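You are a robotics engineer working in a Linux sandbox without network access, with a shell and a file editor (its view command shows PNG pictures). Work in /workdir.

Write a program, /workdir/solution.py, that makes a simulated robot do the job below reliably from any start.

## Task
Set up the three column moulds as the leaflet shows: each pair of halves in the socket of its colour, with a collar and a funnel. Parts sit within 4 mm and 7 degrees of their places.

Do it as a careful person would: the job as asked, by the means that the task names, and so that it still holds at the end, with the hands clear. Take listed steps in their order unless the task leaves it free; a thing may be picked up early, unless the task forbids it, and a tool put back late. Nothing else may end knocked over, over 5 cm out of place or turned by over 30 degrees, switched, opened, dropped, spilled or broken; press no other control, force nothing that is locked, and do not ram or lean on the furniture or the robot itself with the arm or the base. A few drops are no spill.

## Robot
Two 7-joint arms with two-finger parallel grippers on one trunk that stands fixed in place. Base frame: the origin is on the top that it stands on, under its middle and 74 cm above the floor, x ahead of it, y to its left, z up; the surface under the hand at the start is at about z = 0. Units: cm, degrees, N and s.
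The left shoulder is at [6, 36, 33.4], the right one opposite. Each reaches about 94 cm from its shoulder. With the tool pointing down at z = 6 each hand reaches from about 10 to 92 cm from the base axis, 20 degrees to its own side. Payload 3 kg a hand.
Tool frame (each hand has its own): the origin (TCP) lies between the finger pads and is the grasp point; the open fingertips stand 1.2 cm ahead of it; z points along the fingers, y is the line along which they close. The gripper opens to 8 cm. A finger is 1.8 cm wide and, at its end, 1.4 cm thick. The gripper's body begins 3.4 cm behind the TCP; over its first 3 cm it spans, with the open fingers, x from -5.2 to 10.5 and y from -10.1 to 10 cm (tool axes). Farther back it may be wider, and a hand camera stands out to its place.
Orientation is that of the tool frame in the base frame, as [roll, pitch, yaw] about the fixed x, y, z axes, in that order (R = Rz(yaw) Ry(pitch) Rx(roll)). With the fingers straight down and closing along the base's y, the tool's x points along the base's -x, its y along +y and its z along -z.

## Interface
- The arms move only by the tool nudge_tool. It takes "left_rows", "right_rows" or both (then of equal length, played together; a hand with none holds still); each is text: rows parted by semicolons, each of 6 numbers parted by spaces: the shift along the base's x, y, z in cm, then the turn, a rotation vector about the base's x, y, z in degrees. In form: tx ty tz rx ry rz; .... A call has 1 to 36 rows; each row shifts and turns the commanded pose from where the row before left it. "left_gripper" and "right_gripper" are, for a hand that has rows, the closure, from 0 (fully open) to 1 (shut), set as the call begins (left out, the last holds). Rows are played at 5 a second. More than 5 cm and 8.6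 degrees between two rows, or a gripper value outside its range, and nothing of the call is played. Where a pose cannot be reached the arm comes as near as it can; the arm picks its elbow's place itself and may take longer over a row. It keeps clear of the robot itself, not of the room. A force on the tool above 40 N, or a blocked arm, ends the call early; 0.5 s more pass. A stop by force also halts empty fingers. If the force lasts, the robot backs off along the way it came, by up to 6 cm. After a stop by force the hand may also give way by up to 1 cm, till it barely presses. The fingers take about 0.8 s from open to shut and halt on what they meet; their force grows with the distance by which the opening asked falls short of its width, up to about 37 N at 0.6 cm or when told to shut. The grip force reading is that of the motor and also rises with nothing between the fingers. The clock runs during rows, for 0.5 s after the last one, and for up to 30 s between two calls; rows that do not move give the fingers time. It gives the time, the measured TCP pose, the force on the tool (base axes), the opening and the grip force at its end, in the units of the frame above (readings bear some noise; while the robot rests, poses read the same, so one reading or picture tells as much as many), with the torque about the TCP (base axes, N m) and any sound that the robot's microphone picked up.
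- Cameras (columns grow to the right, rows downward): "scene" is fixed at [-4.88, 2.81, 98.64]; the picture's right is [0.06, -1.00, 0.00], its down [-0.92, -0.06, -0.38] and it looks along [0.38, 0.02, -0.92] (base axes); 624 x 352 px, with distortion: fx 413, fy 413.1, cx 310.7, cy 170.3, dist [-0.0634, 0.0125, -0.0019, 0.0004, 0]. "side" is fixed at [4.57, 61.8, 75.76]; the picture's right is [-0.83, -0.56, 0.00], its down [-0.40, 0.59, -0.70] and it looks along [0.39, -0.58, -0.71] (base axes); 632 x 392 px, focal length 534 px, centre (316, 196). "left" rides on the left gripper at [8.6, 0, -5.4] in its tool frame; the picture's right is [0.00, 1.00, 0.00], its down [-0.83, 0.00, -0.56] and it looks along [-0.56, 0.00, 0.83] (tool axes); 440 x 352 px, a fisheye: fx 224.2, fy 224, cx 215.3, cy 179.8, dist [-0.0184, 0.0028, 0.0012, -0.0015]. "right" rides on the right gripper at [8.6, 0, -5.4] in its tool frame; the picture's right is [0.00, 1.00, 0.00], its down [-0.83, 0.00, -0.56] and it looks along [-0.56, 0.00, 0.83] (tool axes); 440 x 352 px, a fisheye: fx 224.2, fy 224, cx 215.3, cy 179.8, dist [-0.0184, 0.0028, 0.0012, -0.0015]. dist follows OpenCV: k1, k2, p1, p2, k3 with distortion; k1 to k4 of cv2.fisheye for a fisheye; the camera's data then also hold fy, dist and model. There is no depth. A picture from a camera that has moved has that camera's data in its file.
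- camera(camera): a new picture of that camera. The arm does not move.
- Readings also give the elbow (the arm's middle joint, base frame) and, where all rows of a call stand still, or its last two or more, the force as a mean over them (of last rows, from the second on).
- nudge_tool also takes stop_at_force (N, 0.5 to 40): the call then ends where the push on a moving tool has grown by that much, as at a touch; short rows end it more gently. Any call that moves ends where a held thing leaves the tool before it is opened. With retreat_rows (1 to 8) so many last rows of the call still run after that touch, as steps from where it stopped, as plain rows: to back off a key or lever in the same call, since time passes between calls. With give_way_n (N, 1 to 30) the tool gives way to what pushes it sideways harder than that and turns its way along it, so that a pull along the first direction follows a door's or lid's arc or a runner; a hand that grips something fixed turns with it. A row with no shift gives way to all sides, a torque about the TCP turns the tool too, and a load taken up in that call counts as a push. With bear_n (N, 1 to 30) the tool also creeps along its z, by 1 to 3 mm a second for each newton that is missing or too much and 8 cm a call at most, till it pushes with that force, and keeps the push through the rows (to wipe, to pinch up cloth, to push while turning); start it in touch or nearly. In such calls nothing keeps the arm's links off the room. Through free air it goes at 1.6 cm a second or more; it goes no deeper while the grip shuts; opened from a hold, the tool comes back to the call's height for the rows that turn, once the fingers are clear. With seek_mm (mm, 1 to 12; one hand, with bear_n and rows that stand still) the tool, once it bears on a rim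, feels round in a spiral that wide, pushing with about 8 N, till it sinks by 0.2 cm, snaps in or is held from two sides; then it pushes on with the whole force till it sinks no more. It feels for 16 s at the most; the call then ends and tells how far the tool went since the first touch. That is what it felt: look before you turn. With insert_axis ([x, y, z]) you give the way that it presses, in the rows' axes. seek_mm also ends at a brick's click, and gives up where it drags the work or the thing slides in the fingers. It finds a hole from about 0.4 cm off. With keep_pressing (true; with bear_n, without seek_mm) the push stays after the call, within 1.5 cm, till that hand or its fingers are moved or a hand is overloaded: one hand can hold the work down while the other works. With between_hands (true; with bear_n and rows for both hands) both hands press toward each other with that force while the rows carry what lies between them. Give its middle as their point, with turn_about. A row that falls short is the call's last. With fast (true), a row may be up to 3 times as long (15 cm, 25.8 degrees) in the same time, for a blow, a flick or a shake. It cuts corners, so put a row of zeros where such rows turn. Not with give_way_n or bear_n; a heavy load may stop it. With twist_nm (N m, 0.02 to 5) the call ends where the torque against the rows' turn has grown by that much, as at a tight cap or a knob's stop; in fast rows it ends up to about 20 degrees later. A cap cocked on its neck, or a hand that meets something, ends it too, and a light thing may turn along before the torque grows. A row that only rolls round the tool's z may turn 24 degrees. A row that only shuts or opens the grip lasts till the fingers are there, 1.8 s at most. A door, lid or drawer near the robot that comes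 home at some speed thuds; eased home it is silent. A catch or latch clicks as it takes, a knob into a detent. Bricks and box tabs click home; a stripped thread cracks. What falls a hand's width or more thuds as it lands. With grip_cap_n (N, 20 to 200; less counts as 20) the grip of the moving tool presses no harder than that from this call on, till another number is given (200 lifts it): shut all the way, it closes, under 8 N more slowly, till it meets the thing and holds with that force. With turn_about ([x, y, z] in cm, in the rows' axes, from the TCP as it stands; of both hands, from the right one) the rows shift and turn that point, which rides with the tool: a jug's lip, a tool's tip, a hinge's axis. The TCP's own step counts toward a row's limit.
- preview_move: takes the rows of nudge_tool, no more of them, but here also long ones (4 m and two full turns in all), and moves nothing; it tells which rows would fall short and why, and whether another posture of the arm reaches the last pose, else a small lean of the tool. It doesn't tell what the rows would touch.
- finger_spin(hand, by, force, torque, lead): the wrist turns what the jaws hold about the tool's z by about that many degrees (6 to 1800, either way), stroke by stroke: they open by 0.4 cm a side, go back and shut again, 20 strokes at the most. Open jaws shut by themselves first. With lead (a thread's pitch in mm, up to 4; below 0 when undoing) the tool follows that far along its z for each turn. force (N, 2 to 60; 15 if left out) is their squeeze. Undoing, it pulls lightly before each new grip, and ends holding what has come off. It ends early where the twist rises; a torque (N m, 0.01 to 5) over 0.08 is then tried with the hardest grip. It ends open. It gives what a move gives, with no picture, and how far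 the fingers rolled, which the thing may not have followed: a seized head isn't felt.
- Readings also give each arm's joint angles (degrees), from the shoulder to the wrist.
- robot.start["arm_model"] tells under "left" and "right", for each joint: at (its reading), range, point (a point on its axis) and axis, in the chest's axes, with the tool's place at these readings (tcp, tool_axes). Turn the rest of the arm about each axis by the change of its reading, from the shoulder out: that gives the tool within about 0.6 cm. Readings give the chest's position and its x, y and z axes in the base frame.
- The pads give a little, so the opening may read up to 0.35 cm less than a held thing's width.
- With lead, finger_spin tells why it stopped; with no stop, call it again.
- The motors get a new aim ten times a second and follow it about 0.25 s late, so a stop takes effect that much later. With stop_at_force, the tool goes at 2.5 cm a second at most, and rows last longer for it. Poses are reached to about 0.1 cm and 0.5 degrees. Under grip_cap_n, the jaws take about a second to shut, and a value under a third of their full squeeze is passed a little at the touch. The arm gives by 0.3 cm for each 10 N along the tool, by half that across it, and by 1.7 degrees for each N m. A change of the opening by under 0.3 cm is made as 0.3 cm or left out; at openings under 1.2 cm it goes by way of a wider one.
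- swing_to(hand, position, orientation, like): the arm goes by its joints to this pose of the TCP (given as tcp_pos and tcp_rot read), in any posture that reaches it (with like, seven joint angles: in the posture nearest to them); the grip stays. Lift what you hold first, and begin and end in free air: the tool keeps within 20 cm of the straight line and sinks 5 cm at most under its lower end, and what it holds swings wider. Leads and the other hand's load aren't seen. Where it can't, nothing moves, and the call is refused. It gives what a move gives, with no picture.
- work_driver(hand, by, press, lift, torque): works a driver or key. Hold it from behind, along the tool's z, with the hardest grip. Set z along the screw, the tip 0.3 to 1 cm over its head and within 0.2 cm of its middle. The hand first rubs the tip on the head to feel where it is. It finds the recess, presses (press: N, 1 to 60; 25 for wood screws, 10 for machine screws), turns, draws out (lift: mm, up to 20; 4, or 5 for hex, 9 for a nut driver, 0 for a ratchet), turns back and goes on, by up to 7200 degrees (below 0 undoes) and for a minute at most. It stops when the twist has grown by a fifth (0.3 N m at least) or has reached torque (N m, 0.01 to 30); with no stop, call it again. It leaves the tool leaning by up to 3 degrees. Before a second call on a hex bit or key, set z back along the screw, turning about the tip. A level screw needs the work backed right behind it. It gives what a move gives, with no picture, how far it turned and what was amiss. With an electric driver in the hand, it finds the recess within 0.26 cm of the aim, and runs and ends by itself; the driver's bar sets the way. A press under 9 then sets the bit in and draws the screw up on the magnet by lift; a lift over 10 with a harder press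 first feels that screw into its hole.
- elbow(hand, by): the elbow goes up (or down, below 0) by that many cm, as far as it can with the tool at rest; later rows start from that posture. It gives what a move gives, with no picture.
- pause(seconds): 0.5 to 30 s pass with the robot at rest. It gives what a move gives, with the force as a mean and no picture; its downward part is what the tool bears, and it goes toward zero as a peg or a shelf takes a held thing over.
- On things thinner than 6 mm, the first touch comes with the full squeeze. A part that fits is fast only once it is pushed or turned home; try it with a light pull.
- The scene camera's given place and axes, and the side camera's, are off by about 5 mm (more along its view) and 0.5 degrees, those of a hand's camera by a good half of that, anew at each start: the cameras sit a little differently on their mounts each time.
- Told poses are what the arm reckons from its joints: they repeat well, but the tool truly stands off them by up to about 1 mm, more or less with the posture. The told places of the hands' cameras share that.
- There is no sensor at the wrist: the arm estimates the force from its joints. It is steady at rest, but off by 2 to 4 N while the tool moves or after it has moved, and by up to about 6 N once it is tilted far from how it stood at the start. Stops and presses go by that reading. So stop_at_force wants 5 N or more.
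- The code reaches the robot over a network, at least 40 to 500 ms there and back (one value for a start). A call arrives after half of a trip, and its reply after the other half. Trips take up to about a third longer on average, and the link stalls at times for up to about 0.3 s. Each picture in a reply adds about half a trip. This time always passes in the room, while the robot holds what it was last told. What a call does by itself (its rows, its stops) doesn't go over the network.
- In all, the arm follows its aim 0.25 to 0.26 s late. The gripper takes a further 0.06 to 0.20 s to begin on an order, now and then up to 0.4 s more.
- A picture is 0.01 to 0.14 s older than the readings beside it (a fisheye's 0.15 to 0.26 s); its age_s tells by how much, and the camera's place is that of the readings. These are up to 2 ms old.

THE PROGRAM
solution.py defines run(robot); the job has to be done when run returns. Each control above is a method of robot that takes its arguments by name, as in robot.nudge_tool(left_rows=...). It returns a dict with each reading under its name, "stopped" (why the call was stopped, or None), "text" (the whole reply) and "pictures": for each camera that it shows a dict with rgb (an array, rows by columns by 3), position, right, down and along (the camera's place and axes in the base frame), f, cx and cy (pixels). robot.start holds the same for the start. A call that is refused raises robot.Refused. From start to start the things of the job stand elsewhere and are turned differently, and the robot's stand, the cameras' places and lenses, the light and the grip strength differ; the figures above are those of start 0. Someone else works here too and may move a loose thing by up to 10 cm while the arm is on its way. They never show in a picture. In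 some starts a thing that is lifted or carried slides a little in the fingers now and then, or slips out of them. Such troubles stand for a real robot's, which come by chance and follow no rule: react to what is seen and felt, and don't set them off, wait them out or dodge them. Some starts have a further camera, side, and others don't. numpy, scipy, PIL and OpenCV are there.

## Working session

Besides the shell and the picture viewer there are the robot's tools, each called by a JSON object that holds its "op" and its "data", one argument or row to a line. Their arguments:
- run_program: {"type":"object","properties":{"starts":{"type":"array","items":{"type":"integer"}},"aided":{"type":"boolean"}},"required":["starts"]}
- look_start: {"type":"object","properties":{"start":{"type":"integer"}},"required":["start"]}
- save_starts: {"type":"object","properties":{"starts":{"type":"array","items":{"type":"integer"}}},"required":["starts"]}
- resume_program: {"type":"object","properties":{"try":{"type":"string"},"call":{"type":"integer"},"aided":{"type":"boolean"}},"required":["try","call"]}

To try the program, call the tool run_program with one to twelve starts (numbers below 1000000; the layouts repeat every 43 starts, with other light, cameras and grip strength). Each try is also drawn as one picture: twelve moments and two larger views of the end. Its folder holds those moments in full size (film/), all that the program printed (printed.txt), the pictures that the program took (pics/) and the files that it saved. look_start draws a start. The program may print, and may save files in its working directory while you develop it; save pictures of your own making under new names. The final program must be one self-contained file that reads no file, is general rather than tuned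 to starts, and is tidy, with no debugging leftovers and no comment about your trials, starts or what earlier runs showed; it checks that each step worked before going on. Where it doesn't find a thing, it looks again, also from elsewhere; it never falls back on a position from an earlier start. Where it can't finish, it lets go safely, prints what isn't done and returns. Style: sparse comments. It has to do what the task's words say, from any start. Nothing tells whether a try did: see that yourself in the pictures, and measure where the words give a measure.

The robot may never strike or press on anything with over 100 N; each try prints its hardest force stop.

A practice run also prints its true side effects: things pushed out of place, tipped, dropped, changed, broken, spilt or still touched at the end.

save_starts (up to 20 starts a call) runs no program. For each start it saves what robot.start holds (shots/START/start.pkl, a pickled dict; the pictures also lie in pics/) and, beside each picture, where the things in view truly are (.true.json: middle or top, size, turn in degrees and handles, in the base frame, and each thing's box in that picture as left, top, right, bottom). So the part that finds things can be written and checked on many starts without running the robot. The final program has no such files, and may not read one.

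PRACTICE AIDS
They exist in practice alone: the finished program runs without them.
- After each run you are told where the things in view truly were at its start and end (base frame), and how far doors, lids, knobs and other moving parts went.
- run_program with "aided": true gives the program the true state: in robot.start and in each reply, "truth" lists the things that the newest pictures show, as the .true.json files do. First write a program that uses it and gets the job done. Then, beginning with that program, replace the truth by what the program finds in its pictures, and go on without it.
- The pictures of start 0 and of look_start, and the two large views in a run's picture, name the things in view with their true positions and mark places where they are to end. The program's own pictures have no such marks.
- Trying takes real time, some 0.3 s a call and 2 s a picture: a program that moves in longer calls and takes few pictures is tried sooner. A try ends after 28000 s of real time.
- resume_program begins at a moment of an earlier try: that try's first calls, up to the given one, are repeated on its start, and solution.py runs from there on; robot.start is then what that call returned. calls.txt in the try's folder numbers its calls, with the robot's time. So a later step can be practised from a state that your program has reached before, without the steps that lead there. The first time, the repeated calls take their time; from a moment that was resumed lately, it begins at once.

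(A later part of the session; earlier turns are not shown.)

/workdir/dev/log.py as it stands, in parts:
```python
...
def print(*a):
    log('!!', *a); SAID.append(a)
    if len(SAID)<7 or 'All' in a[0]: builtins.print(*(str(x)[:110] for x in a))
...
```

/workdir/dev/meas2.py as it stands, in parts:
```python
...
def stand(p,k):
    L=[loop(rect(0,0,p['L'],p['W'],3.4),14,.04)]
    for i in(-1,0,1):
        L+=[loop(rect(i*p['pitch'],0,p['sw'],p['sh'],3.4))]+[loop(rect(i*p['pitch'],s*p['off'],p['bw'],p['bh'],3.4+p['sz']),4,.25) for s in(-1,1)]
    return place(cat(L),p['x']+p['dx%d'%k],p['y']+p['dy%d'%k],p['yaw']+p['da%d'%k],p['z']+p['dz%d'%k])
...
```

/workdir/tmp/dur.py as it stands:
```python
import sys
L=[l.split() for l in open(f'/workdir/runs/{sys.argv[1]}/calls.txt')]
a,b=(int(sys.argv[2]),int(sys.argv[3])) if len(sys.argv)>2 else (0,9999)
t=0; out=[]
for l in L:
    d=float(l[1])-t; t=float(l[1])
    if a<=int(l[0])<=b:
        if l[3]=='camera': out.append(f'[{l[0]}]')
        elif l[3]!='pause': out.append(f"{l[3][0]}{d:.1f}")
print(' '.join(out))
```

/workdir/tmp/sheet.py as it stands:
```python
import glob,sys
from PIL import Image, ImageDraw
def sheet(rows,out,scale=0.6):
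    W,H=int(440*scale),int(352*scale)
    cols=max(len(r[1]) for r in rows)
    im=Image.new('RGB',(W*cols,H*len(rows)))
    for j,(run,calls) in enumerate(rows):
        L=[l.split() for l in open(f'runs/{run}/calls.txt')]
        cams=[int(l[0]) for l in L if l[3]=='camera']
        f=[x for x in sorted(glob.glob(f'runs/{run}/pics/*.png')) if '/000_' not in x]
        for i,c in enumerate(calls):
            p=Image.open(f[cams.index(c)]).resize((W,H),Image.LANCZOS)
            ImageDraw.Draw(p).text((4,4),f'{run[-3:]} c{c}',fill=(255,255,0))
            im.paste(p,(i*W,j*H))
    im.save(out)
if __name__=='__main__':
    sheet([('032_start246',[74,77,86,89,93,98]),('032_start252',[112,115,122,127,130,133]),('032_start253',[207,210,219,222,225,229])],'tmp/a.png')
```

View /workdir/tmp/a.png

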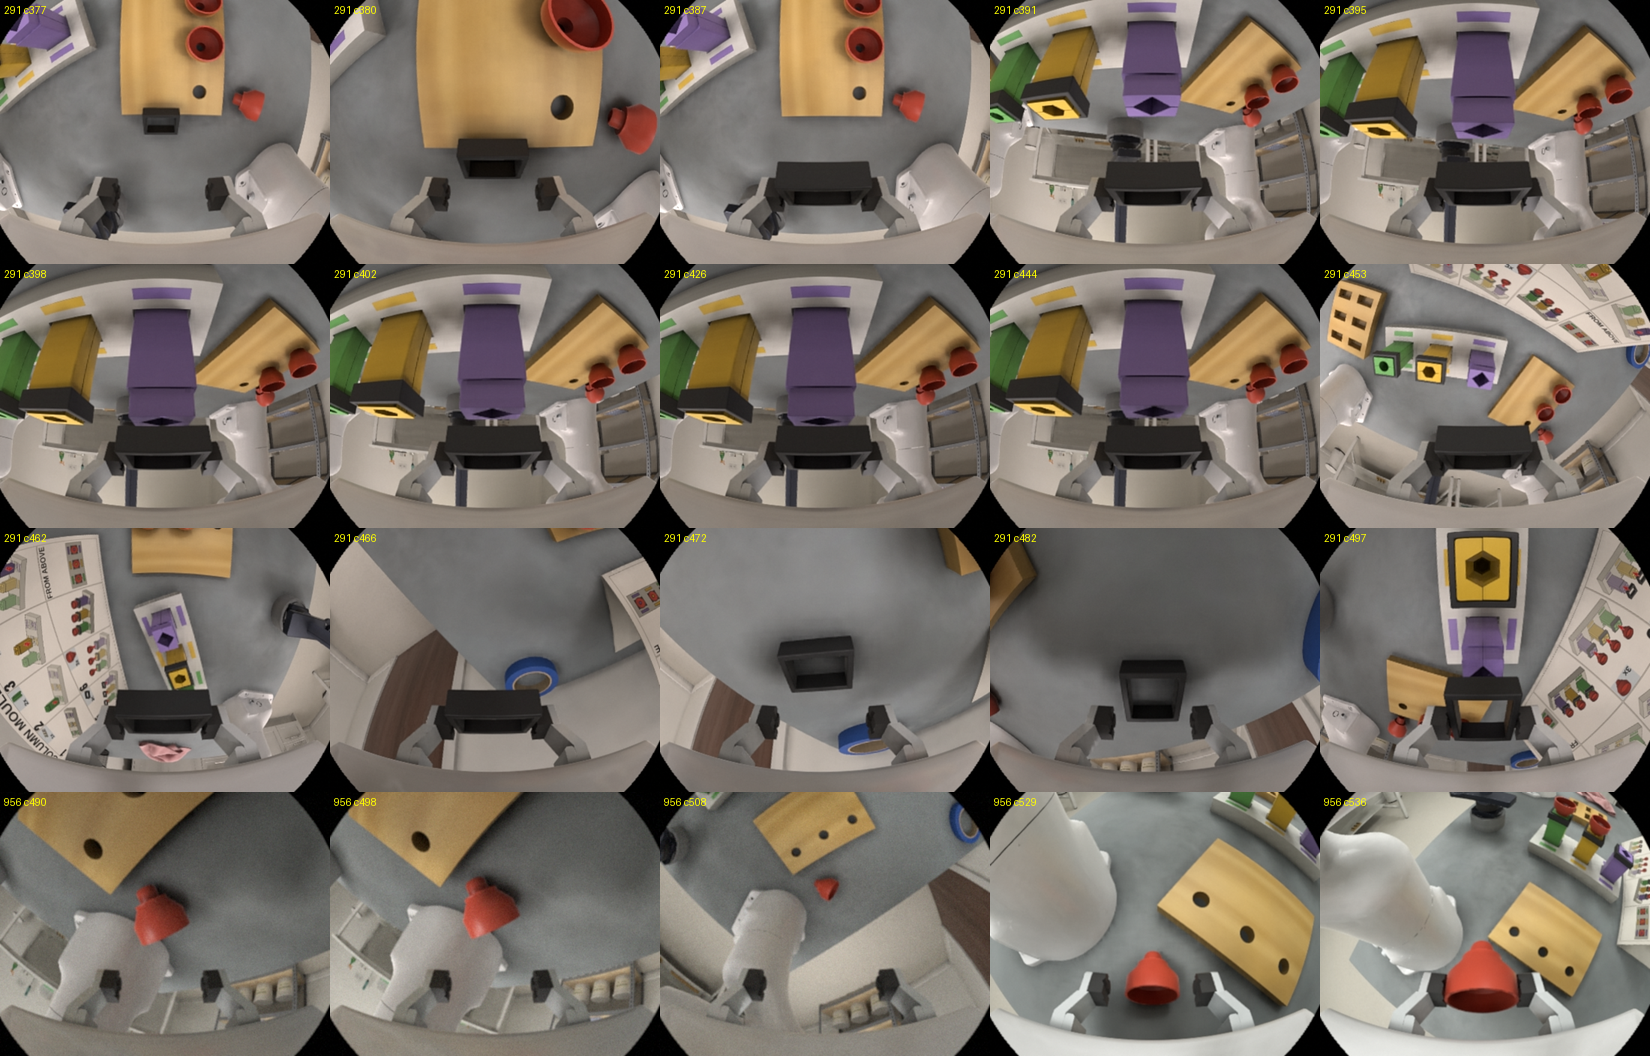

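{"op": "run_program", "data": {
  "starts": [922286,328326,812323,28446,528246,941044],
  "aided": false
}}

```text
start 922286: the program ran to its end; ended at 964 s after 556 calls; force stops 0; side effects: none; picture: runs/046_start922286/film.png
truly, at the start (base frame, cm): column stand middle [24.3, 14.9, 1.7], turned -24.0 degrees; green column half middle [21.9, 41.1, 6.3], turned -90.0 degrees; green column half middle [27.5, 33.9, 6.3], turned -90.0 degrees; column collar middle [22.2, -10.4, 2.4], turned -85.0 degrees; pouring funnel middle [22.9, -17.8, 2.6], turned 95.0 degrees; yellow column half middle [21.9, 33.9, 6.3], turned 90.0 degrees; yellow column half middle [33.1, 41.1, 6.3], turned -90.0 degrees; column collar middle [28.8, -9.9, 2.4], turned -85.0 degrees; pouring funnel middle [29.4, -17.2, 2.6], turned 95.0 degrees; purple column half middle [27.5, 41.1, 6.3], turned 90.0 degrees; purple column half middle [33.1, 33.9, 6.3], turned 90.0 degrees; column collar middle [35.9, -8.2, 2.4], turned -56.0 degrees; pouring funnel middle [36.0, -16.7, 2.6], turned 95.0 degrees; column mould leaflet middle [53.4, 11.3, 13.3], turned -95.0 degrees; pink face cloth middle [31.0, 64.4, 1.8], its own corners [[28.5, 66.0, 0.3], [18.4, 63.6, 0.5], [22.4, 61.9, 2.3], [38.0, 56.6, 0.3]], 36% lying open; ball of twine middle [63.0, 59.0, 3.5], turned 120.0 degrees
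truly, at the end (base frame, cm): column stand middle [24.3, 14.9, 1.7], turned -24.0 degrees; green column half middle [16.1, 17.5, 6.7], turned 156.0 degrees; green column half middle [16.8, 19.2, 6.7], turned -24.0 degrees; column collar middle [32.0, 11.3, 11.2], turned -24.0 degrees; pouring funnel middle [32.1, 11.3, 13.2], turned 105.0 degrees; yellow column half middle [23.9, 14.0, 6.7], turned 156.0 degrees; yellow column half middle [24.6, 15.7, 6.7], turned -24.0 degrees; column collar middle [16.5, 18.3, 11.2], turned -23.0 degrees; pouring funnel middle [24.3, 14.9, 13.2], turned 159.0 degrees; purple column half middle [31.7, 10.5, 6.7], turned 156.0 degrees; purple column half middle [32.4, 12.2, 6.7], turned -24.0 degrees; column collar middle [24.2, 14.9, 11.2], turned -24.0 degrees; pouring funnel middle [16.4, 18.4, 13.2], turned 101.0 degrees; pink face cloth middle [31.0, 64.4, 1.8], its own corners [[28.5, 66.0, 0.3], [18.4, 63.6, 0.5], [22.4, 61.9, 2.3], [38.0, 56.6, 0.3]], 36% lying open
All three moulds are set up.

start 328326: the program ran to its end; ended at 832 s after 522 calls; force stops 0; side effects: none; picture: runs/046_start328326/film.png
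truly, at the start (base frame, cm): column stand middle [27.2, 0.5, 1.7], turned -166.0 degrees; green column half middle [26.9, 26.1, 6.3], turned -90.0 degrees; green column half middle [32.5, 18.9, 6.3], turned -90.0 degrees; column collar middle [26.3, -25.0, 2.4], turned -89.0 degrees; pouring funnel middle [26.5, -32.3, 2.6], turned 91.0 degrees; yellow column half middle [26.9, 18.9, 6.3], turned 90.0 degrees; yellow column half middle [38.1, 26.1, 6.3], turned -90.0 degrees; column collar middle [33.0, -24.8, 2.4], turned -89.0 degrees; pouring funnel middle [33.1, -32.2, 2.6], turned 91.0 degrees; purple column half middle [32.5, 26.1, 6.3], turned 90.0 degrees; purple column half middle [38.1, 18.9, 6.3], turned 90.0 degrees; column collar middle [39.6, -24.7, 2.4], turned -89.0 degrees; pouring funnel middle [39.7, -32.1, 2.6], turned 91.0 degrees; column mould leaflet middle [56.1, -6.7, 13.3], turned -94.0 degrees; funnel holder middle [33.0, -28.4, 0.8], turned -89.0 degrees; ball of twine middle [68.0, 44.0, 3.5], turned 120.0 degrees
truly, at the end (base frame, cm): column stand middle [27.3, 0.5, 1.7], turned -166.0 degrees; green column half middle [35.7, 1.6, 6.7], turned -166.0 degrees; green column half middle [35.3, 3.4, 6.7], turned 14.0 degrees; column collar middle [27.2, 0.4, 11.2], turned 14.0 degrees; pouring funnel middle [19.0, -1.7, 13.2], turned 95.0 degrees; yellow column half middle [27.0, 1.3, 6.7], turned 14.0 degrees; yellow column half middle [27.4, -0.5, 6.7], turned -166.0 degrees; column collar middle [35.5, 2.5, 11.2], turned -166.0 degrees; pouring funnel middle [27.3, 0.3, 13.2], turned 105.0 degrees; purple column half middle [19.2, -2.5, 6.7], turned -166.0 degrees; purple column half middle [18.8, -0.8, 6.7], turned 14.0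 degrees; column collar middle [19.0, -1.7, 11.2], turned 14.0 degrees; pouring funnel middle [35.6, 2.5, 13.2], turned 90.0 degrees
All three moulds are set up.

start 812323: the program ran to its end; ended at 1010 s after 577 calls; force stops 0; side effects: none; picture: runs/046_start812323/film.png
truly, at the start (base frame, cm): column stand middle [23.2, -0.9, 1.7], turned 44.0 degrees; green column half middle [16.9, 31.1, 6.3], turned -90.0 degrees; green column half middle [22.5, 23.9, 6.3], turned -90.0 degrees; column collar middle [16.9, -19.9, 2.4], turned -90.0 degrees; pouring funnel middle [16.9, -27.3, 2.6], turned 90.0 degrees; yellow column half middle [16.9, 23.9, 6.3], turned 90.0 degrees; yellow column half middle [28.1, 31.1, 6.3], turned -90.0 degrees; column collar middle [23.5, -19.9, 2.4], turned -90.0 degrees; pouring funnel middle [23.5, -27.3, 2.6], turned 90.0 degrees; purple column half middle [22.5, 31.1, 6.3], turned 90.0 degrees; purple column half middle [28.1, 23.9, 6.3], turned 90.0 degrees; column collar middle [30.1, -19.9, 2.4], turned -90.0 degrees; pouring funnel middle [30.1, -27.3, 2.6], turned 90.0 degrees; masking tape middle [56.5, -44.0, 1.3], turned 90.0 degrees; ball of twine middle [58.0, 49.0, 3.5], turned 120.0 degrees; column mould leaflet middle [47.2, 3.8, 13.3], turned -90.0 degrees
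truly, at the end (base frame, cm): column stand middle [23.2, -0.9, 1.7], turned 44.0 degrees; green column half middle [16.5, -6.2, 6.7], turned 44.0 degrees; green column half middle [17.8, -7.5, 6.7], turned -136.0 degrees; column collar middle [29.2, 5.0, 11.2], turned -136.0 degrees; pouring funnel middle [23.2, -0.9, 13.2], turned -110.0 degrees; yellow column half middle [22.5, -0.2, 6.7], turned 44.0 degrees; yellow column half middle [23.8, -1.5, 6.7], turned -136.0 degrees; column collar middle [17.2, -6.8, 11.2], turned -136.0 degrees; pouring funnel middle [29.2, 5.0, 13.2], turned 105.0 degrees; purple column half middle [28.6, 5.7, 6.7], turned 44.0 degrees; purple column half middle [29.9, 4.4, 6.7], turned -136.0 degrees; column collar middle [23.2, -0.8, 11.2], turned -135.0 degrees; pouring funnel middle [17.1, -6.8, 13.2], turned 68.0 degrees
All three moulds are set up.

start 28446: the program ran to its end; ended at 816 s after 520 calls; force stops 0; side effects: none; picture: runs/046_start28446/film.png
truly, at the start (base frame, cm): column stand middle [23.7, -3.4, 1.7], turned -121.0 degrees; green column half middle [21.9, 26.1, 6.3], turned -90.0 degrees; green column half middle [27.5, 18.9, 6.3], turned -90.0 degrees; column collar middle [21.9, -24.9, 2.4], turned -90.0 degrees; pouring funnel middle [21.9, -32.3, 2.6], turned 90.0 degrees; yellow column half middle [24.8, 31.1, 5.5], turned 176.0 degrees; yellow column half middle [33.1, 26.1, 6.3], turned -90.0 degrees; column collar middle [28.5, -24.9, 2.4], turned -90.0 degrees; pouring funnel middle [28.5, -32.3, 2.6], turned 90.0 degrees; purple column half middle [27.5, 26.1, 6.3], turned 90.0 degrees; purple column half middle [33.1, 18.9, 6.3], turned 90.0 degrees;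 column collar middle [35.8, -26.2, 2.4], turned -33.0 degrees; pouring funnel middle [37.9, -37.9, 2.3], turned 160.0 degrees; column mould leaflet middle [53.3, -5.0, 13.3], turned -93.0 degrees; masking tape middle [61.5, -49.0, 1.3], turned 90.0 degrees; funnel holder middle [28.5, -28.5, 0.8], turned -90.0 degrees
truly, at the end (base frame, cm): column stand middle [23.7, -3.4, 1.7], turned -121.0 degrees; green column half middle [28.8, 3.5, 6.7], turned -120.0 degrees; green column half middle [27.3, 4.4, 6.7], turned 60.0 degrees; column collar middle [19.3, -10.6, 11.2], turned 60.0 degrees; pouring funnel middle [19.3, -10.7, 13.2], turned 93.0 degrees; yellow column half middle [24.5, -3.9, 6.7], turned -120.0 degrees; yellow column half middle [22.9, -2.9, 6.7], turned 60.0 degrees; column collar middle [23.7, -3.4, 11.2], turned -120.0 degrees; pouring funnel middle [28.1, 3.9, 13.2], turned 95.0 degrees; purple column half middle [18.5, -10.2, 6.7], turned 59.0 degrees; purple column half middle [20.1, -11.1, 6.7], turned -121.0 degrees; column collar middle [28.0, 3.9, 11.2], turned -121.0 degrees; pouring funnel middle [23.7, -3.4, 13.2], turned 154.0 degrees
All three moulds are set up.

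start 528246: the program ran to its end; ended at 906 s after 531 calls; force stops 0; side effects: none; picture: runs/046_start528246/film.png
truly, at the start (base frame, cm): column stand middle [28.7, 15.9, 1.7], turned -166.0 degrees; green column half middle [26.9, 41.1, 6.3], turned -90.0 degrees; green column half middle [32.5, 33.9, 6.3], turned -90.0 degrees; column collar middle [26.9, -9.9, 2.4], turned -90.0 degrees; pouring funnel middle [26.9, -17.3, 2.6], turned 90.0 degrees; yellow column half middle [26.9, 33.9, 6.3], turned 90.0 degrees; yellow column half middle [38.1, 41.1, 6.3], turned -90.0 degrees; column collar middle [33.5, -9.9, 2.4], turned -90.0 degrees; pouring funnel middle [33.5, -17.3, 2.6], turned 90.0 degrees; purple column half middle [32.5, 41.1, 6.3], turned 90.0 degrees; purple column half middle [38.1, 33.9, 6.3], turned 90.0 degrees; column collar middle [40.1, -9.9, 2.4], turned -90.0 degrees; pouring funnel middle [41.9, -25.1, 1.8], turned 35.0 degrees; column mould leaflet middle [57.1, 15.4, 13.3], turned -97.0 degrees; shell holder middle [32.5, 37.5, 1.4], turned -90.0 degrees; pink face cloth middle [36.0, 64.4, 1.8], its own corners [[33.5, 66.0, 0.3], [23.4, 63.6, 0.5], [27.4, 61.9, 2.3], [43.0, 56.6, 0.3]], 36% lying open
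truly, at the end (base frame, cm): column stand middle [28.7, 15.9, 1.7], turned -166.0 degrees; green column half middle [37.1, 17.0, 6.7], turned -166.0 degrees; green column half middle [36.7, 18.8, 6.7], turned 14.0 degrees; column collar middle [20.5, 13.8, 11.2], turned 14.0 degrees; pouring funnel middle [28.7, 15.8, 13.2], turned 15.0 degrees; yellow column half middle [28.4, 16.8, 6.7], turned 14.0 degrees; yellow column half middle [28.9, 15.0, 6.7], turned -166.0 degrees; column collar middle [28.6, 15.9, 11.2], turned -167.0 degrees; pouring funnel middle [37.0, 18.0, 13.2], turned 97.0 degrees; purple column half middle [20.7, 13.0, 6.7], turned -166.0 degrees; purple column half middle [20.2, 14.7, 6.7], turned 14.0 degrees; column collar middle [37.0, 17.9, 11.2], turned 14.0 degrees; pouring funnel middle [20.5, 13.9, 13.2], turned -159.0 degrees; pink face cloth middle [36.0, 64.4, 1.8], its own corners [[33.5, 66.0, 0.3], [23.4, 63.6, 0.5], [27.4, 61.9, 2.3], [43.0, 56.6, 0.3]], 36% lying open
All three moulds are set up.

start 941044: the program ran to its end; ended at 885 s after 565 calls; force stops 0; side effects: none; picture: runs/046_start941044/film.png
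truly, at the start (base frame, cm): column stand middle [21.7, -0.9, 1.7], turned -3.0 degrees; green column half middle [21.9, 36.1, 6.3], turned -90.0 degrees; green column half middle [27.5, 28.9, 6.3], turned -90.0 degrees; column collar middle [21.9, -14.9, 2.4], turned -90.0 degrees; pouring funnel middle [19.3, -29.9, 1.8], turned 160.0 degrees; yellow column half middle [21.9, 28.9, 6.3], turned 90.0 degrees; yellow column half middle [33.1, 36.1, 6.3], turned -90.0 degrees; column collar middle [28.5, -14.9, 2.4], turned -90.0 degrees; pouring funnel middle [28.5, -22.3, 2.6], turned 90.0 degrees; purple column half middle [27.5, 36.1, 6.3], turned 90.0 degrees; purple column half middle [33.1, 28.9, 6.3], turned 90.0 degrees; column collar middle [35.1, -14.9, 2.4], turned -90.0 degrees; pouring funnel middle [35.1, -22.3, 2.6], turned 90.0 degrees; column mould leaflet middle [53.1, 1.1, 13.3], turned -89.0 degrees; ball of twine middle [63.0, 54.0, 3.5], turned 120.0 degrees; pen pot middle [62.5, 65.0, 4.9], turned 90.0 degrees
truly, at the end (base frame, cm): column stand middle [21.7, -0.9, 1.7], turned -3.0 degrees; green column half middle [13.2, 0.5, 6.7], turned -4.0 degrees; green column half middle [13.1, -1.3, 6.7], turned 176.0 degrees; column collar middle [21.7, -1.0, 11.2], turned -3.0 degrees; pouring funnel middle [30.1, -1.4, 13.2], turned -1.0 degrees; yellow column half middle [21.7, 0.0, 6.7], turned -3.0 degrees; yellow column half middle [21.7, -1.8, 6.7], turned 177.0 degrees; column collar middle [30.1, -1.5, 11.2], turned -4.0 degrees; pouring funnel middle [21.7, -1.0, 13.2], turned 81.0 degrees; purple column half middle [30.2, -0.5, 6.7], turned -4.0 degrees; purple column half middle [30.1, -2.3, 6.7], turned 176.0 degrees; column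 collar middle [13.2, -0.4, 11.2], turned -4.0 degrees; pouring funnel middle [13.1, -0.4, 13.2], turned 74.0 degrees; pink face cloth middle [31.0, 59.4, 1.8], its own corners [[28.5, 61.0, 0.3], [18.4, 58.6, 0.5], [22.4, 56.9, 2.3], [38.0, 51.6, 0.3]], 36% lying open
Setback: the left hand did not get there: it fell short
All three moulds are set up.
```

```bash
cd /workdir && python - <<'E'
import numpy as np
# stand(x,y,yaw) | halves g,g,y,y,p,p (x,y,yaw) | collars (x,y,yaw) | funnels (x,y)
D={
558159:"25.6 -1.2 -29|17.7 2.1 151 18.6 3.6 -29 25.2 -2.1 151 26.0 -0.5 -29 33.5 -4.5 -29 32.6 -6.1 151|25.5 -1.3 -29 18.2 2.8 -29 33.1 -5.3 -29|33.0 -5.4 18.2 2.8 25.6 -1.4",
539053:"28.4 .8 16|20.5 -2.4 -164 20.0 -.7 16 28.2 1.7 16 28.7 -.1 -164 36.8 2.3 -164 36.4 4.1 16|28.5 .8 -164 20.3 -1.6 16 36.6 3.2 16|36.7 3.2 20.3 -1.6 28.5 .7",
194751:"27.8 3.9 146|35.3 0 -34 34.3 -1.5 146 27.2 3.1 146 28.2 4.6 -34 21.2 9.3 -34 20.2 7.8 147|20.7 8.6 -34 27.7 3.8 -34 34.9 -.8 146|20.6 8.6 27.8 3.8 34.8 -.9",
702291:"29.2 11.9 -70|27.3 20.2 -70 25.6 19.6 110 28.3 11.5 110 30.1 12.2 -70 31.2 3.6 110 32.9 4.2 -70|32 3.9 110 26.4 19.9 -70 29.2 11.8 110|32.1 4 26.5 19.8 29.1 11.8",
813494:"21.8 -2.4 16|13.4 -3.9 16 13.9 -5.7 -164 21.6 -1.5 16 22.1 -3.2 -164 29.7 .9 16 30.3 -.8 -164|21.8 -2.4 -163 30.1 0 -164 13.7 -4.7 -164|29.9 0 21.8 -2.4 13.6 -4.8",
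352956:"27.9 -1.8 -5|19.5 -.2 -5 19.3 -2 175 27.9 -.9 -5 27.8 -2.7 175 36.4 -1.6 -5 36.3 -3.4 175|27.9 -1.8 175 19.4 -1.1 -4 36.3 -2.5 175|36.3 -2.5 27.9 -1.7 19.4 -1.1",
922286:"24.3 14.9 -24|16.1 17.5 156 16.8 19.2 -24 23.9 14 156 24.6 15.7 -24 31.7 10.5 156 32.4 12.2 -24|32 11.3 -24 16.5 18.3 -23 24.2 14.9 -24|32.1 11.3 24.3 14.9 16.4 18.4",
328326:"27.3 .5 -166|35.7 1.6 -166 35.3 3.4 14 27 1.3 14 27.4 -.5 -166 19.2 -2.5 -166 18.8 -.8 14|27.2 .4 14 35.5 2.5 -166 19 -1.7 14|19 -1.7 27.3 .3 35.6 2.5",
812323:"23.2 -.9 44|16.5 -6.2 44 17.8 -7.5 -136 22.5 -.2 44 23.8 -1.5 -136 28.6 5.7 44 29.9 4.4 -136|29.2 5 -136 17.2 -6.8 -136 23.2 -.8 -135|23.2 -.9 29.2 5 17.1 -6.8",
28446:"23.7 -3.4 -121|28.8 3.5 -120 27.3 4.4 60 24.5 -3.9 -120 22.9 -2.9 60 18.5 -10.2 59 20.1 -11.1 -121|19.3 -10.6 60 23.7 -3.4 -120 28 3.9 -121|19.3 -10.7 28.1 3.9 23.7 -3.4",
528246:"28.7 15.9 -166|37.1 17 -166 36.7 18.8 14 28.4 16.8 14 28.9 15 -166 20.7 13 -166 20.2 14.7 14|20.5 13.8 14 28.6 15.9 -167 37 17.9 14|28.7 15.8 37 18 20.5 13.9",
941044:"21.7 -.9 -3|13.2 .5 -4 13.1 -1.3 176 21.7 0 -3 21.7 -1.8 177 30.2 -.5 -4 30.1 -2.3 176|21.7 -1 -3 30.1 -1.5 -4 13.2 -.4 -4|30.1 -1.4 21.7 -1 13.1 -.4"}
u=lambda a:np.array([np.cos(np.radians(a)),np.sin(np.radians(a))])
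for k,v in D.items():
    s,h,c,f=[np.array(p.split(),float) for p in v.split('|')]
    S=np.array([s[:2]+x*u(s[2]) for x in(-8.5,0,8.5)]); d=[];a=[]
    for i,(x,y,w) in enumerate(h.reshape(-1,3)):
        e=(w-s[2]+90)%180-90; a.append(abs(e)); d.append(np.linalg.norm((x,y)-S[i//2]-0.9*u(w-e+90)))
    for P in (c.reshape(-1,3),f.reshape(-1,2)):
        M=np.linalg.norm(P[:,None,:2]-S,axis=2); assert sorted(M.argmin(1))==[0,1,2]; d+=list(M.min(1))
    a+=list(abs((c.reshape(-1,3)[:,2]-s[2]+90)%180-90))
    print(k,f'{max(d)*10:.1f} mm {max(a):.0f} deg',end='; ')
E
echo; python tmp/dur.py 045_start558159 66 618; echo; python tmp/dur.py 045_start539053 300 533
```

```text
558159 2.0 mm 0 deg; 539053 1.4 mm 0 deg; 194751 1.6 mm 1 deg; 702291 2.2 mm 0 deg; 813494 1.5 mm 1 deg; 352956 1.0 mm 1 deg; 922286 1.6 mm 1 deg; 328326 2.0 mm 0 deg; 812323 1.1 mm 1 deg; 28446 0.9 mm 1 deg; 528246 1.1 mm 1 deg; 941044 1.8 mm 1 deg; 
s3.0 s3.0 [69] s32.0 s1.2 s1.6 n1.7 [75] n2.0 [78] n1.1 n2.0 n1.5 n1.2 n1.5 s1.9 s1.9 n2.1 [88] s3.3 [91] s5.0 s2.0 n1.7 [96] n1.3 s3.5 n1.2 [101] n1.2 s2.7 s1.6 s1.5 n1.3 [108] n2.1 [111] n1.0 n2.1 n1.5 n1.4 n1.6 s2.5 n1.9 [120] s3.8 [123] s3.9 s3.7 [127] s7.5 s3.8 s1.5 s2.0 s1.9 n2.6 [135] n1.8 [138] n0.9 n3.1 n1.7 n1.2 n1.7 [145] s3.4 s2.2 [149] n1.2 n4.3 [153] n2.0 [156] n5.7 n1.6 n1.2 [161] n1.8 [164] s4.9 s2.7 s3.5 s1.5 s2.2 n2.4 [172] n2.0 [175] n1.0 n2.1 n1.6 n1.3 n1.6 [182] s2.0 s1.8 [186] n1.2 n4.5 [190] n2.2 [193] n6.0 n1.4 n1.3 [198] n1.7 [201] s5.5 s3.7 n1.3 [206] n2.0 [209] n1.0 n1.9 n1.5 n1.2 n1.7 [216] s2.2 s1.8 [220] n1.2 n4.3 [224] n2.0 [227] n5.9 n1.5 n1.0 [232] n1.8 [235] s4.0 s1.9 n1.3 [240] n2.0 [243] n1.1 n2.1 n1.4 n1.3 n1.6 [250] s2.4 s1.8 [254] n1.3 n4.3 [258] n2.1 [261] n5.9 n1.5 n1.2 [266] n1.7 [269] s3.6 s1.9 n1.3 [274] n1.8 [277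] n1.0 n3.1 n1.6 n1.3 n1.6 [284] s1.8 s1.8 s1.5 [289] n1.3 n4.2 [293] n2.1 [296] n5.7 n1.5 n1.7 [301] n1.5 [304] s4.3 n1.3 [308] n1.7 [311] n1.0 n3.1 n1.9 n1.8 n1.6 [318] s2.0 s1.7 [322] n1.2 n4.7 [326] n2.2 [329] n5.9 n1.5 n1.1 [334] n1.9 [337] s4.0 s1.7 s1.4 s2.5 s2.4 s1.7 n2.4 [346] n2.0 [349] n1.0 n1.7 n1.5 n1.2 n1.6 s1.9 n1.9 [358] s3.6 [361] s3.8 s3.7 [365] s4.7 n1.8 [369] n2.0 [372] n1.1 n2.1 n1.7 n1.2 n1.7 [379] s2.6 [382] n1.3 n1.1 [386] n2.0 [389] n5.4 n1.4 n1.3 [394] n1.1 [397] s3.0 n1.2 [401] n2.0 [404] n1.0 n1.9 n1.7 n1.2 n1.7 [411] s2.3 [414] n1.2 n1.1 [418] n2.0 [421] n5.1 n1.5 n1.3 [426] n1.1 [429] s4.5 s3.6 n1.2 [434] n2.0 [437] n1.0 n1.7 n1.7 n1.4 n1.6 [444] s2.2 s1.2 [448] n1.2 n0.9 [452] n2.0 [455] n5.4 n1.5 n1.0 [460] n1.1 [463] s3.2 s3.0 n1.5 [468] n2.2 [471] n1.3 n2.1 n1.9 n1.2 n1.7 [478] s2.1 s1.7 [482] n1.4 n1.4 [486] n2.1 [489] n4.7 n1.5 n1.3 [494] n1.1 [497] s2.9 s2.0 n1.2 [502] n2.6 [505] n1.3 n2.1 n1.9 n1.2 n2.1 [512] s2.1 s1.7 [516] n1.3 n2.3 [520] n2.2 [523] n4.6 n1.4 n1.2 [528] n1.1 [531] s32.6 s2.6 n1.2 [536] n2.2 [539] n2.0 s10.9 s1.7 s2.0 s2.7 s1.7 n1.3 [548] n2.1 [551] n1.0 n3.1 n1.8 n1.3 n2.0 [558] s5.7 s5.0 s0.9 [563] n3.0 n3.8 n1.4 n1.9 [569] n1.9 [572] s2.9 s1.7 n1.2 [577] n2.3 [580] n1.6 n2.1 n1.8 n1.3 n2.1 [587] s2.0 [590] n1.3 n2.2 [594] n2.1 [597] n4.3 n1.5 n1.2 [602] n1.3 [605] s3.0 n1.6 [609] s4.0 [612] s3.5 [615] s3.0 s1.9 s2.0

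s3.6 n1.3 [303] n2.1 [306] n1.1 n1.7 n1.6 n1.3 n1.7 s2.2 n1.9 [315] s3.8 [318] s3.8 s3.9 [322] s4.2 n1.7 [326] n2.1 [329] n1.0 n2.2 n1.7 n1.3 n1.7 [336] s3.5 [339] n1.3 n1.3 [343] n2.1 [346] n5.3 n1.5 n1.4 [351] n1.2 [354] s4.7 s2.9 n1.7 [359] n2.1 [362] n1.0 n1.9 n1.7 n1.3 n1.7 [369] s5.0 s3.6 [373] n2.8 n4.0 n1.5 n1.3 [379] n2.2 [382] s3.3 n1.9 [386] n2.3 [389] n1.1 n1.7 n1.6 n1.3 n1.9 [396] s1.9 [399] n1.4 n1.0 [403] n2.1 [406] n5.2 n1.4 n1.1 [411] n1.2 [414] s3.1 s2.8 n1.5 [419] n2.3 [422] n1.6 n2.4 n1.8 n1.2 n1.8 [429] s2.4 s2.0 [433] n1.4 n1.5 [437] n2.2 [440] n4.4 n1.5 n1.3 [445] n1.3 [448] s2.8 s2.3 n1.3 [453] n2.7 [456] n1.4 n2.2 n1.7 n1.3 n2.2 [463] s2.5 s2.2 [467] n1.3 n2.1 [471] n2.1 [474] n4.8 n1.6 n1.3 [479] n1.2 [482] s2.8 s2.1 s2.6 s1.9 n1.3 [489] n2.2 [492] n1.1 n3.3 n1.7 n1.3 n2.9 [499] s3.4 s2.8 s2.9 [504] n1.3 n2.1 [508] n2.1 [511] n4.4 n1.5 n1.3 [516] n1.2 [519] s2.9 n1.7 [523] s4.0 [526] s2.3 s2.2 [530] s2.5 s2.9 s2.0
```

View /workdir/runs/046_start941044/film.png

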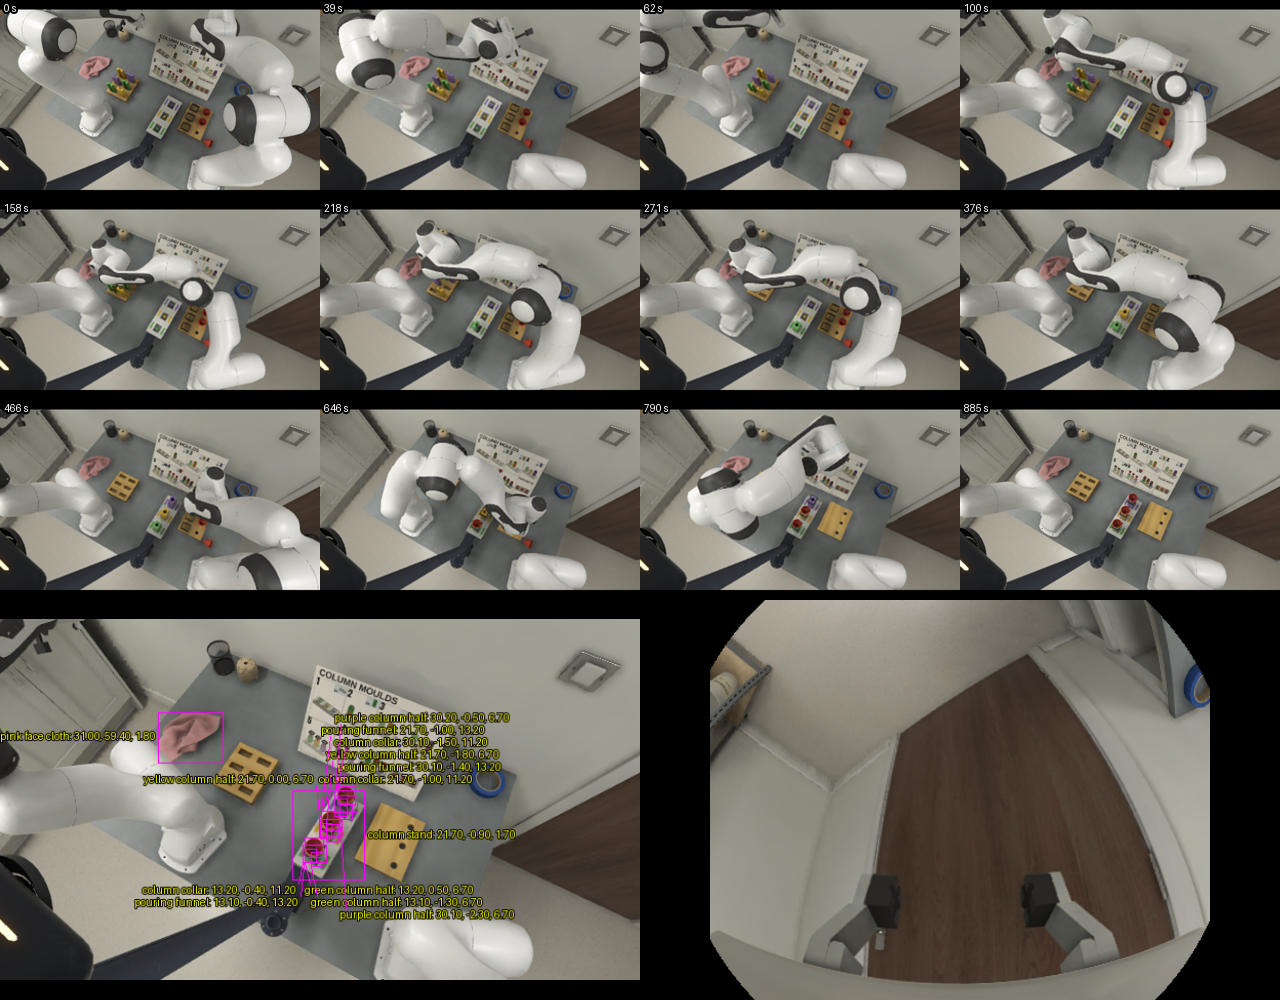

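```bash
cd /workdir && python - <<'E'
import sys; sys.path.insert(0,'tmp')
from sheet import sheet
r='045_start558159'; q='045_start539053'
sheet([(r,[78,88,91,96,101]),(r,[111,120,123,135,138]),(r,[349,358,361,369,372]),(q,[306,315,318,326,329])],'tmp/a.png',0.62)
E
cat src/*.py | cmp - solution.py && cmp solution.py runs/046_start941044/solution.py && echo "solution.py = the tested build"; grep -nE "truth|pickle|open\(|DEV|import " solution.py; awk 'length>120' solution.py | wc -l
```

```text
solution.py = the tested build
5:import copy
6:import heapq
7:import itertools
8:from collections import Counter, namedtuple
10:import cv2
11:import numpy as np
12:from scipy.ndimage import uniform_filter
13:from scipy.spatial.transform import Rotation
0
```

View /workdir/tmp/a.png

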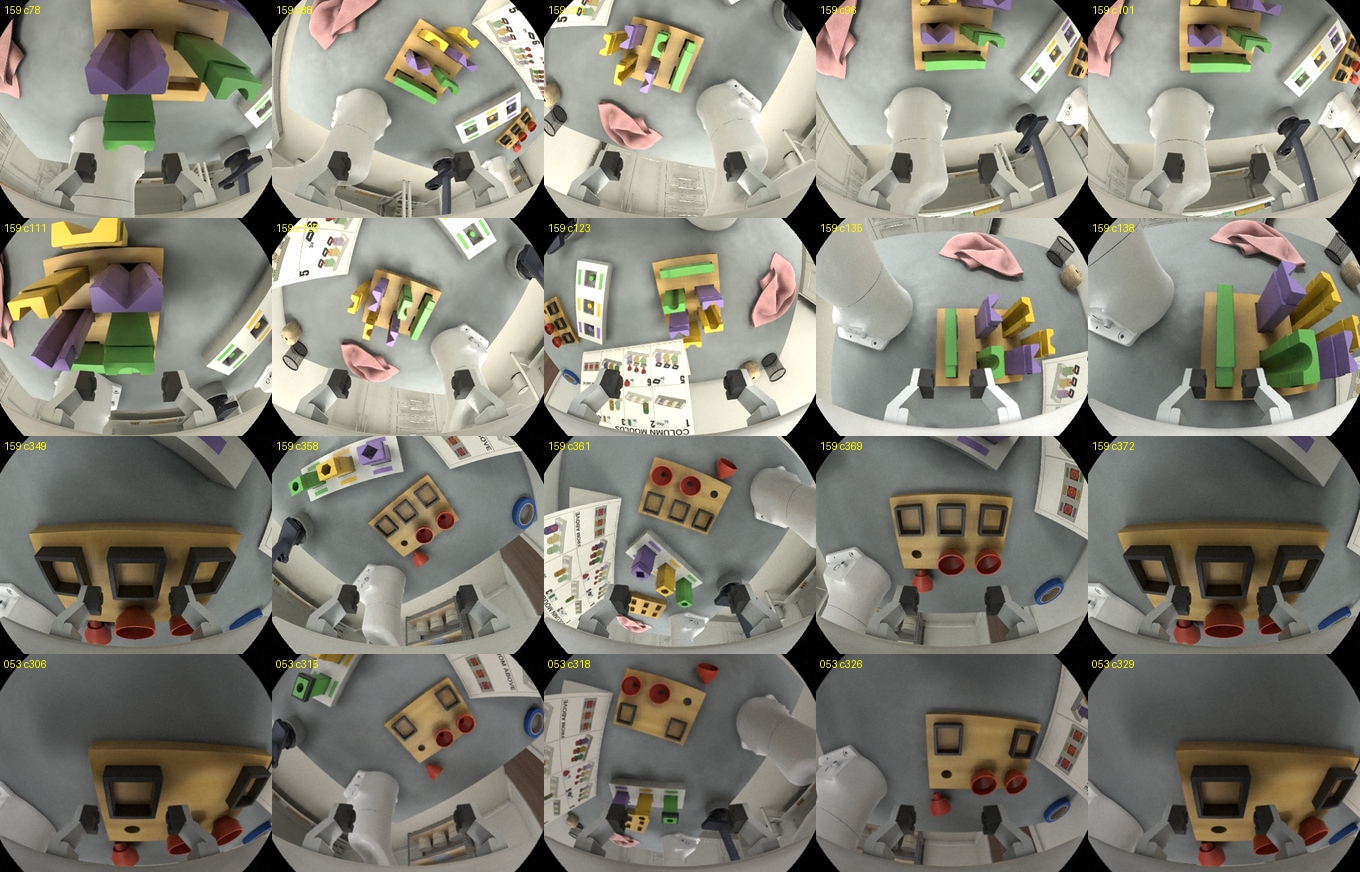

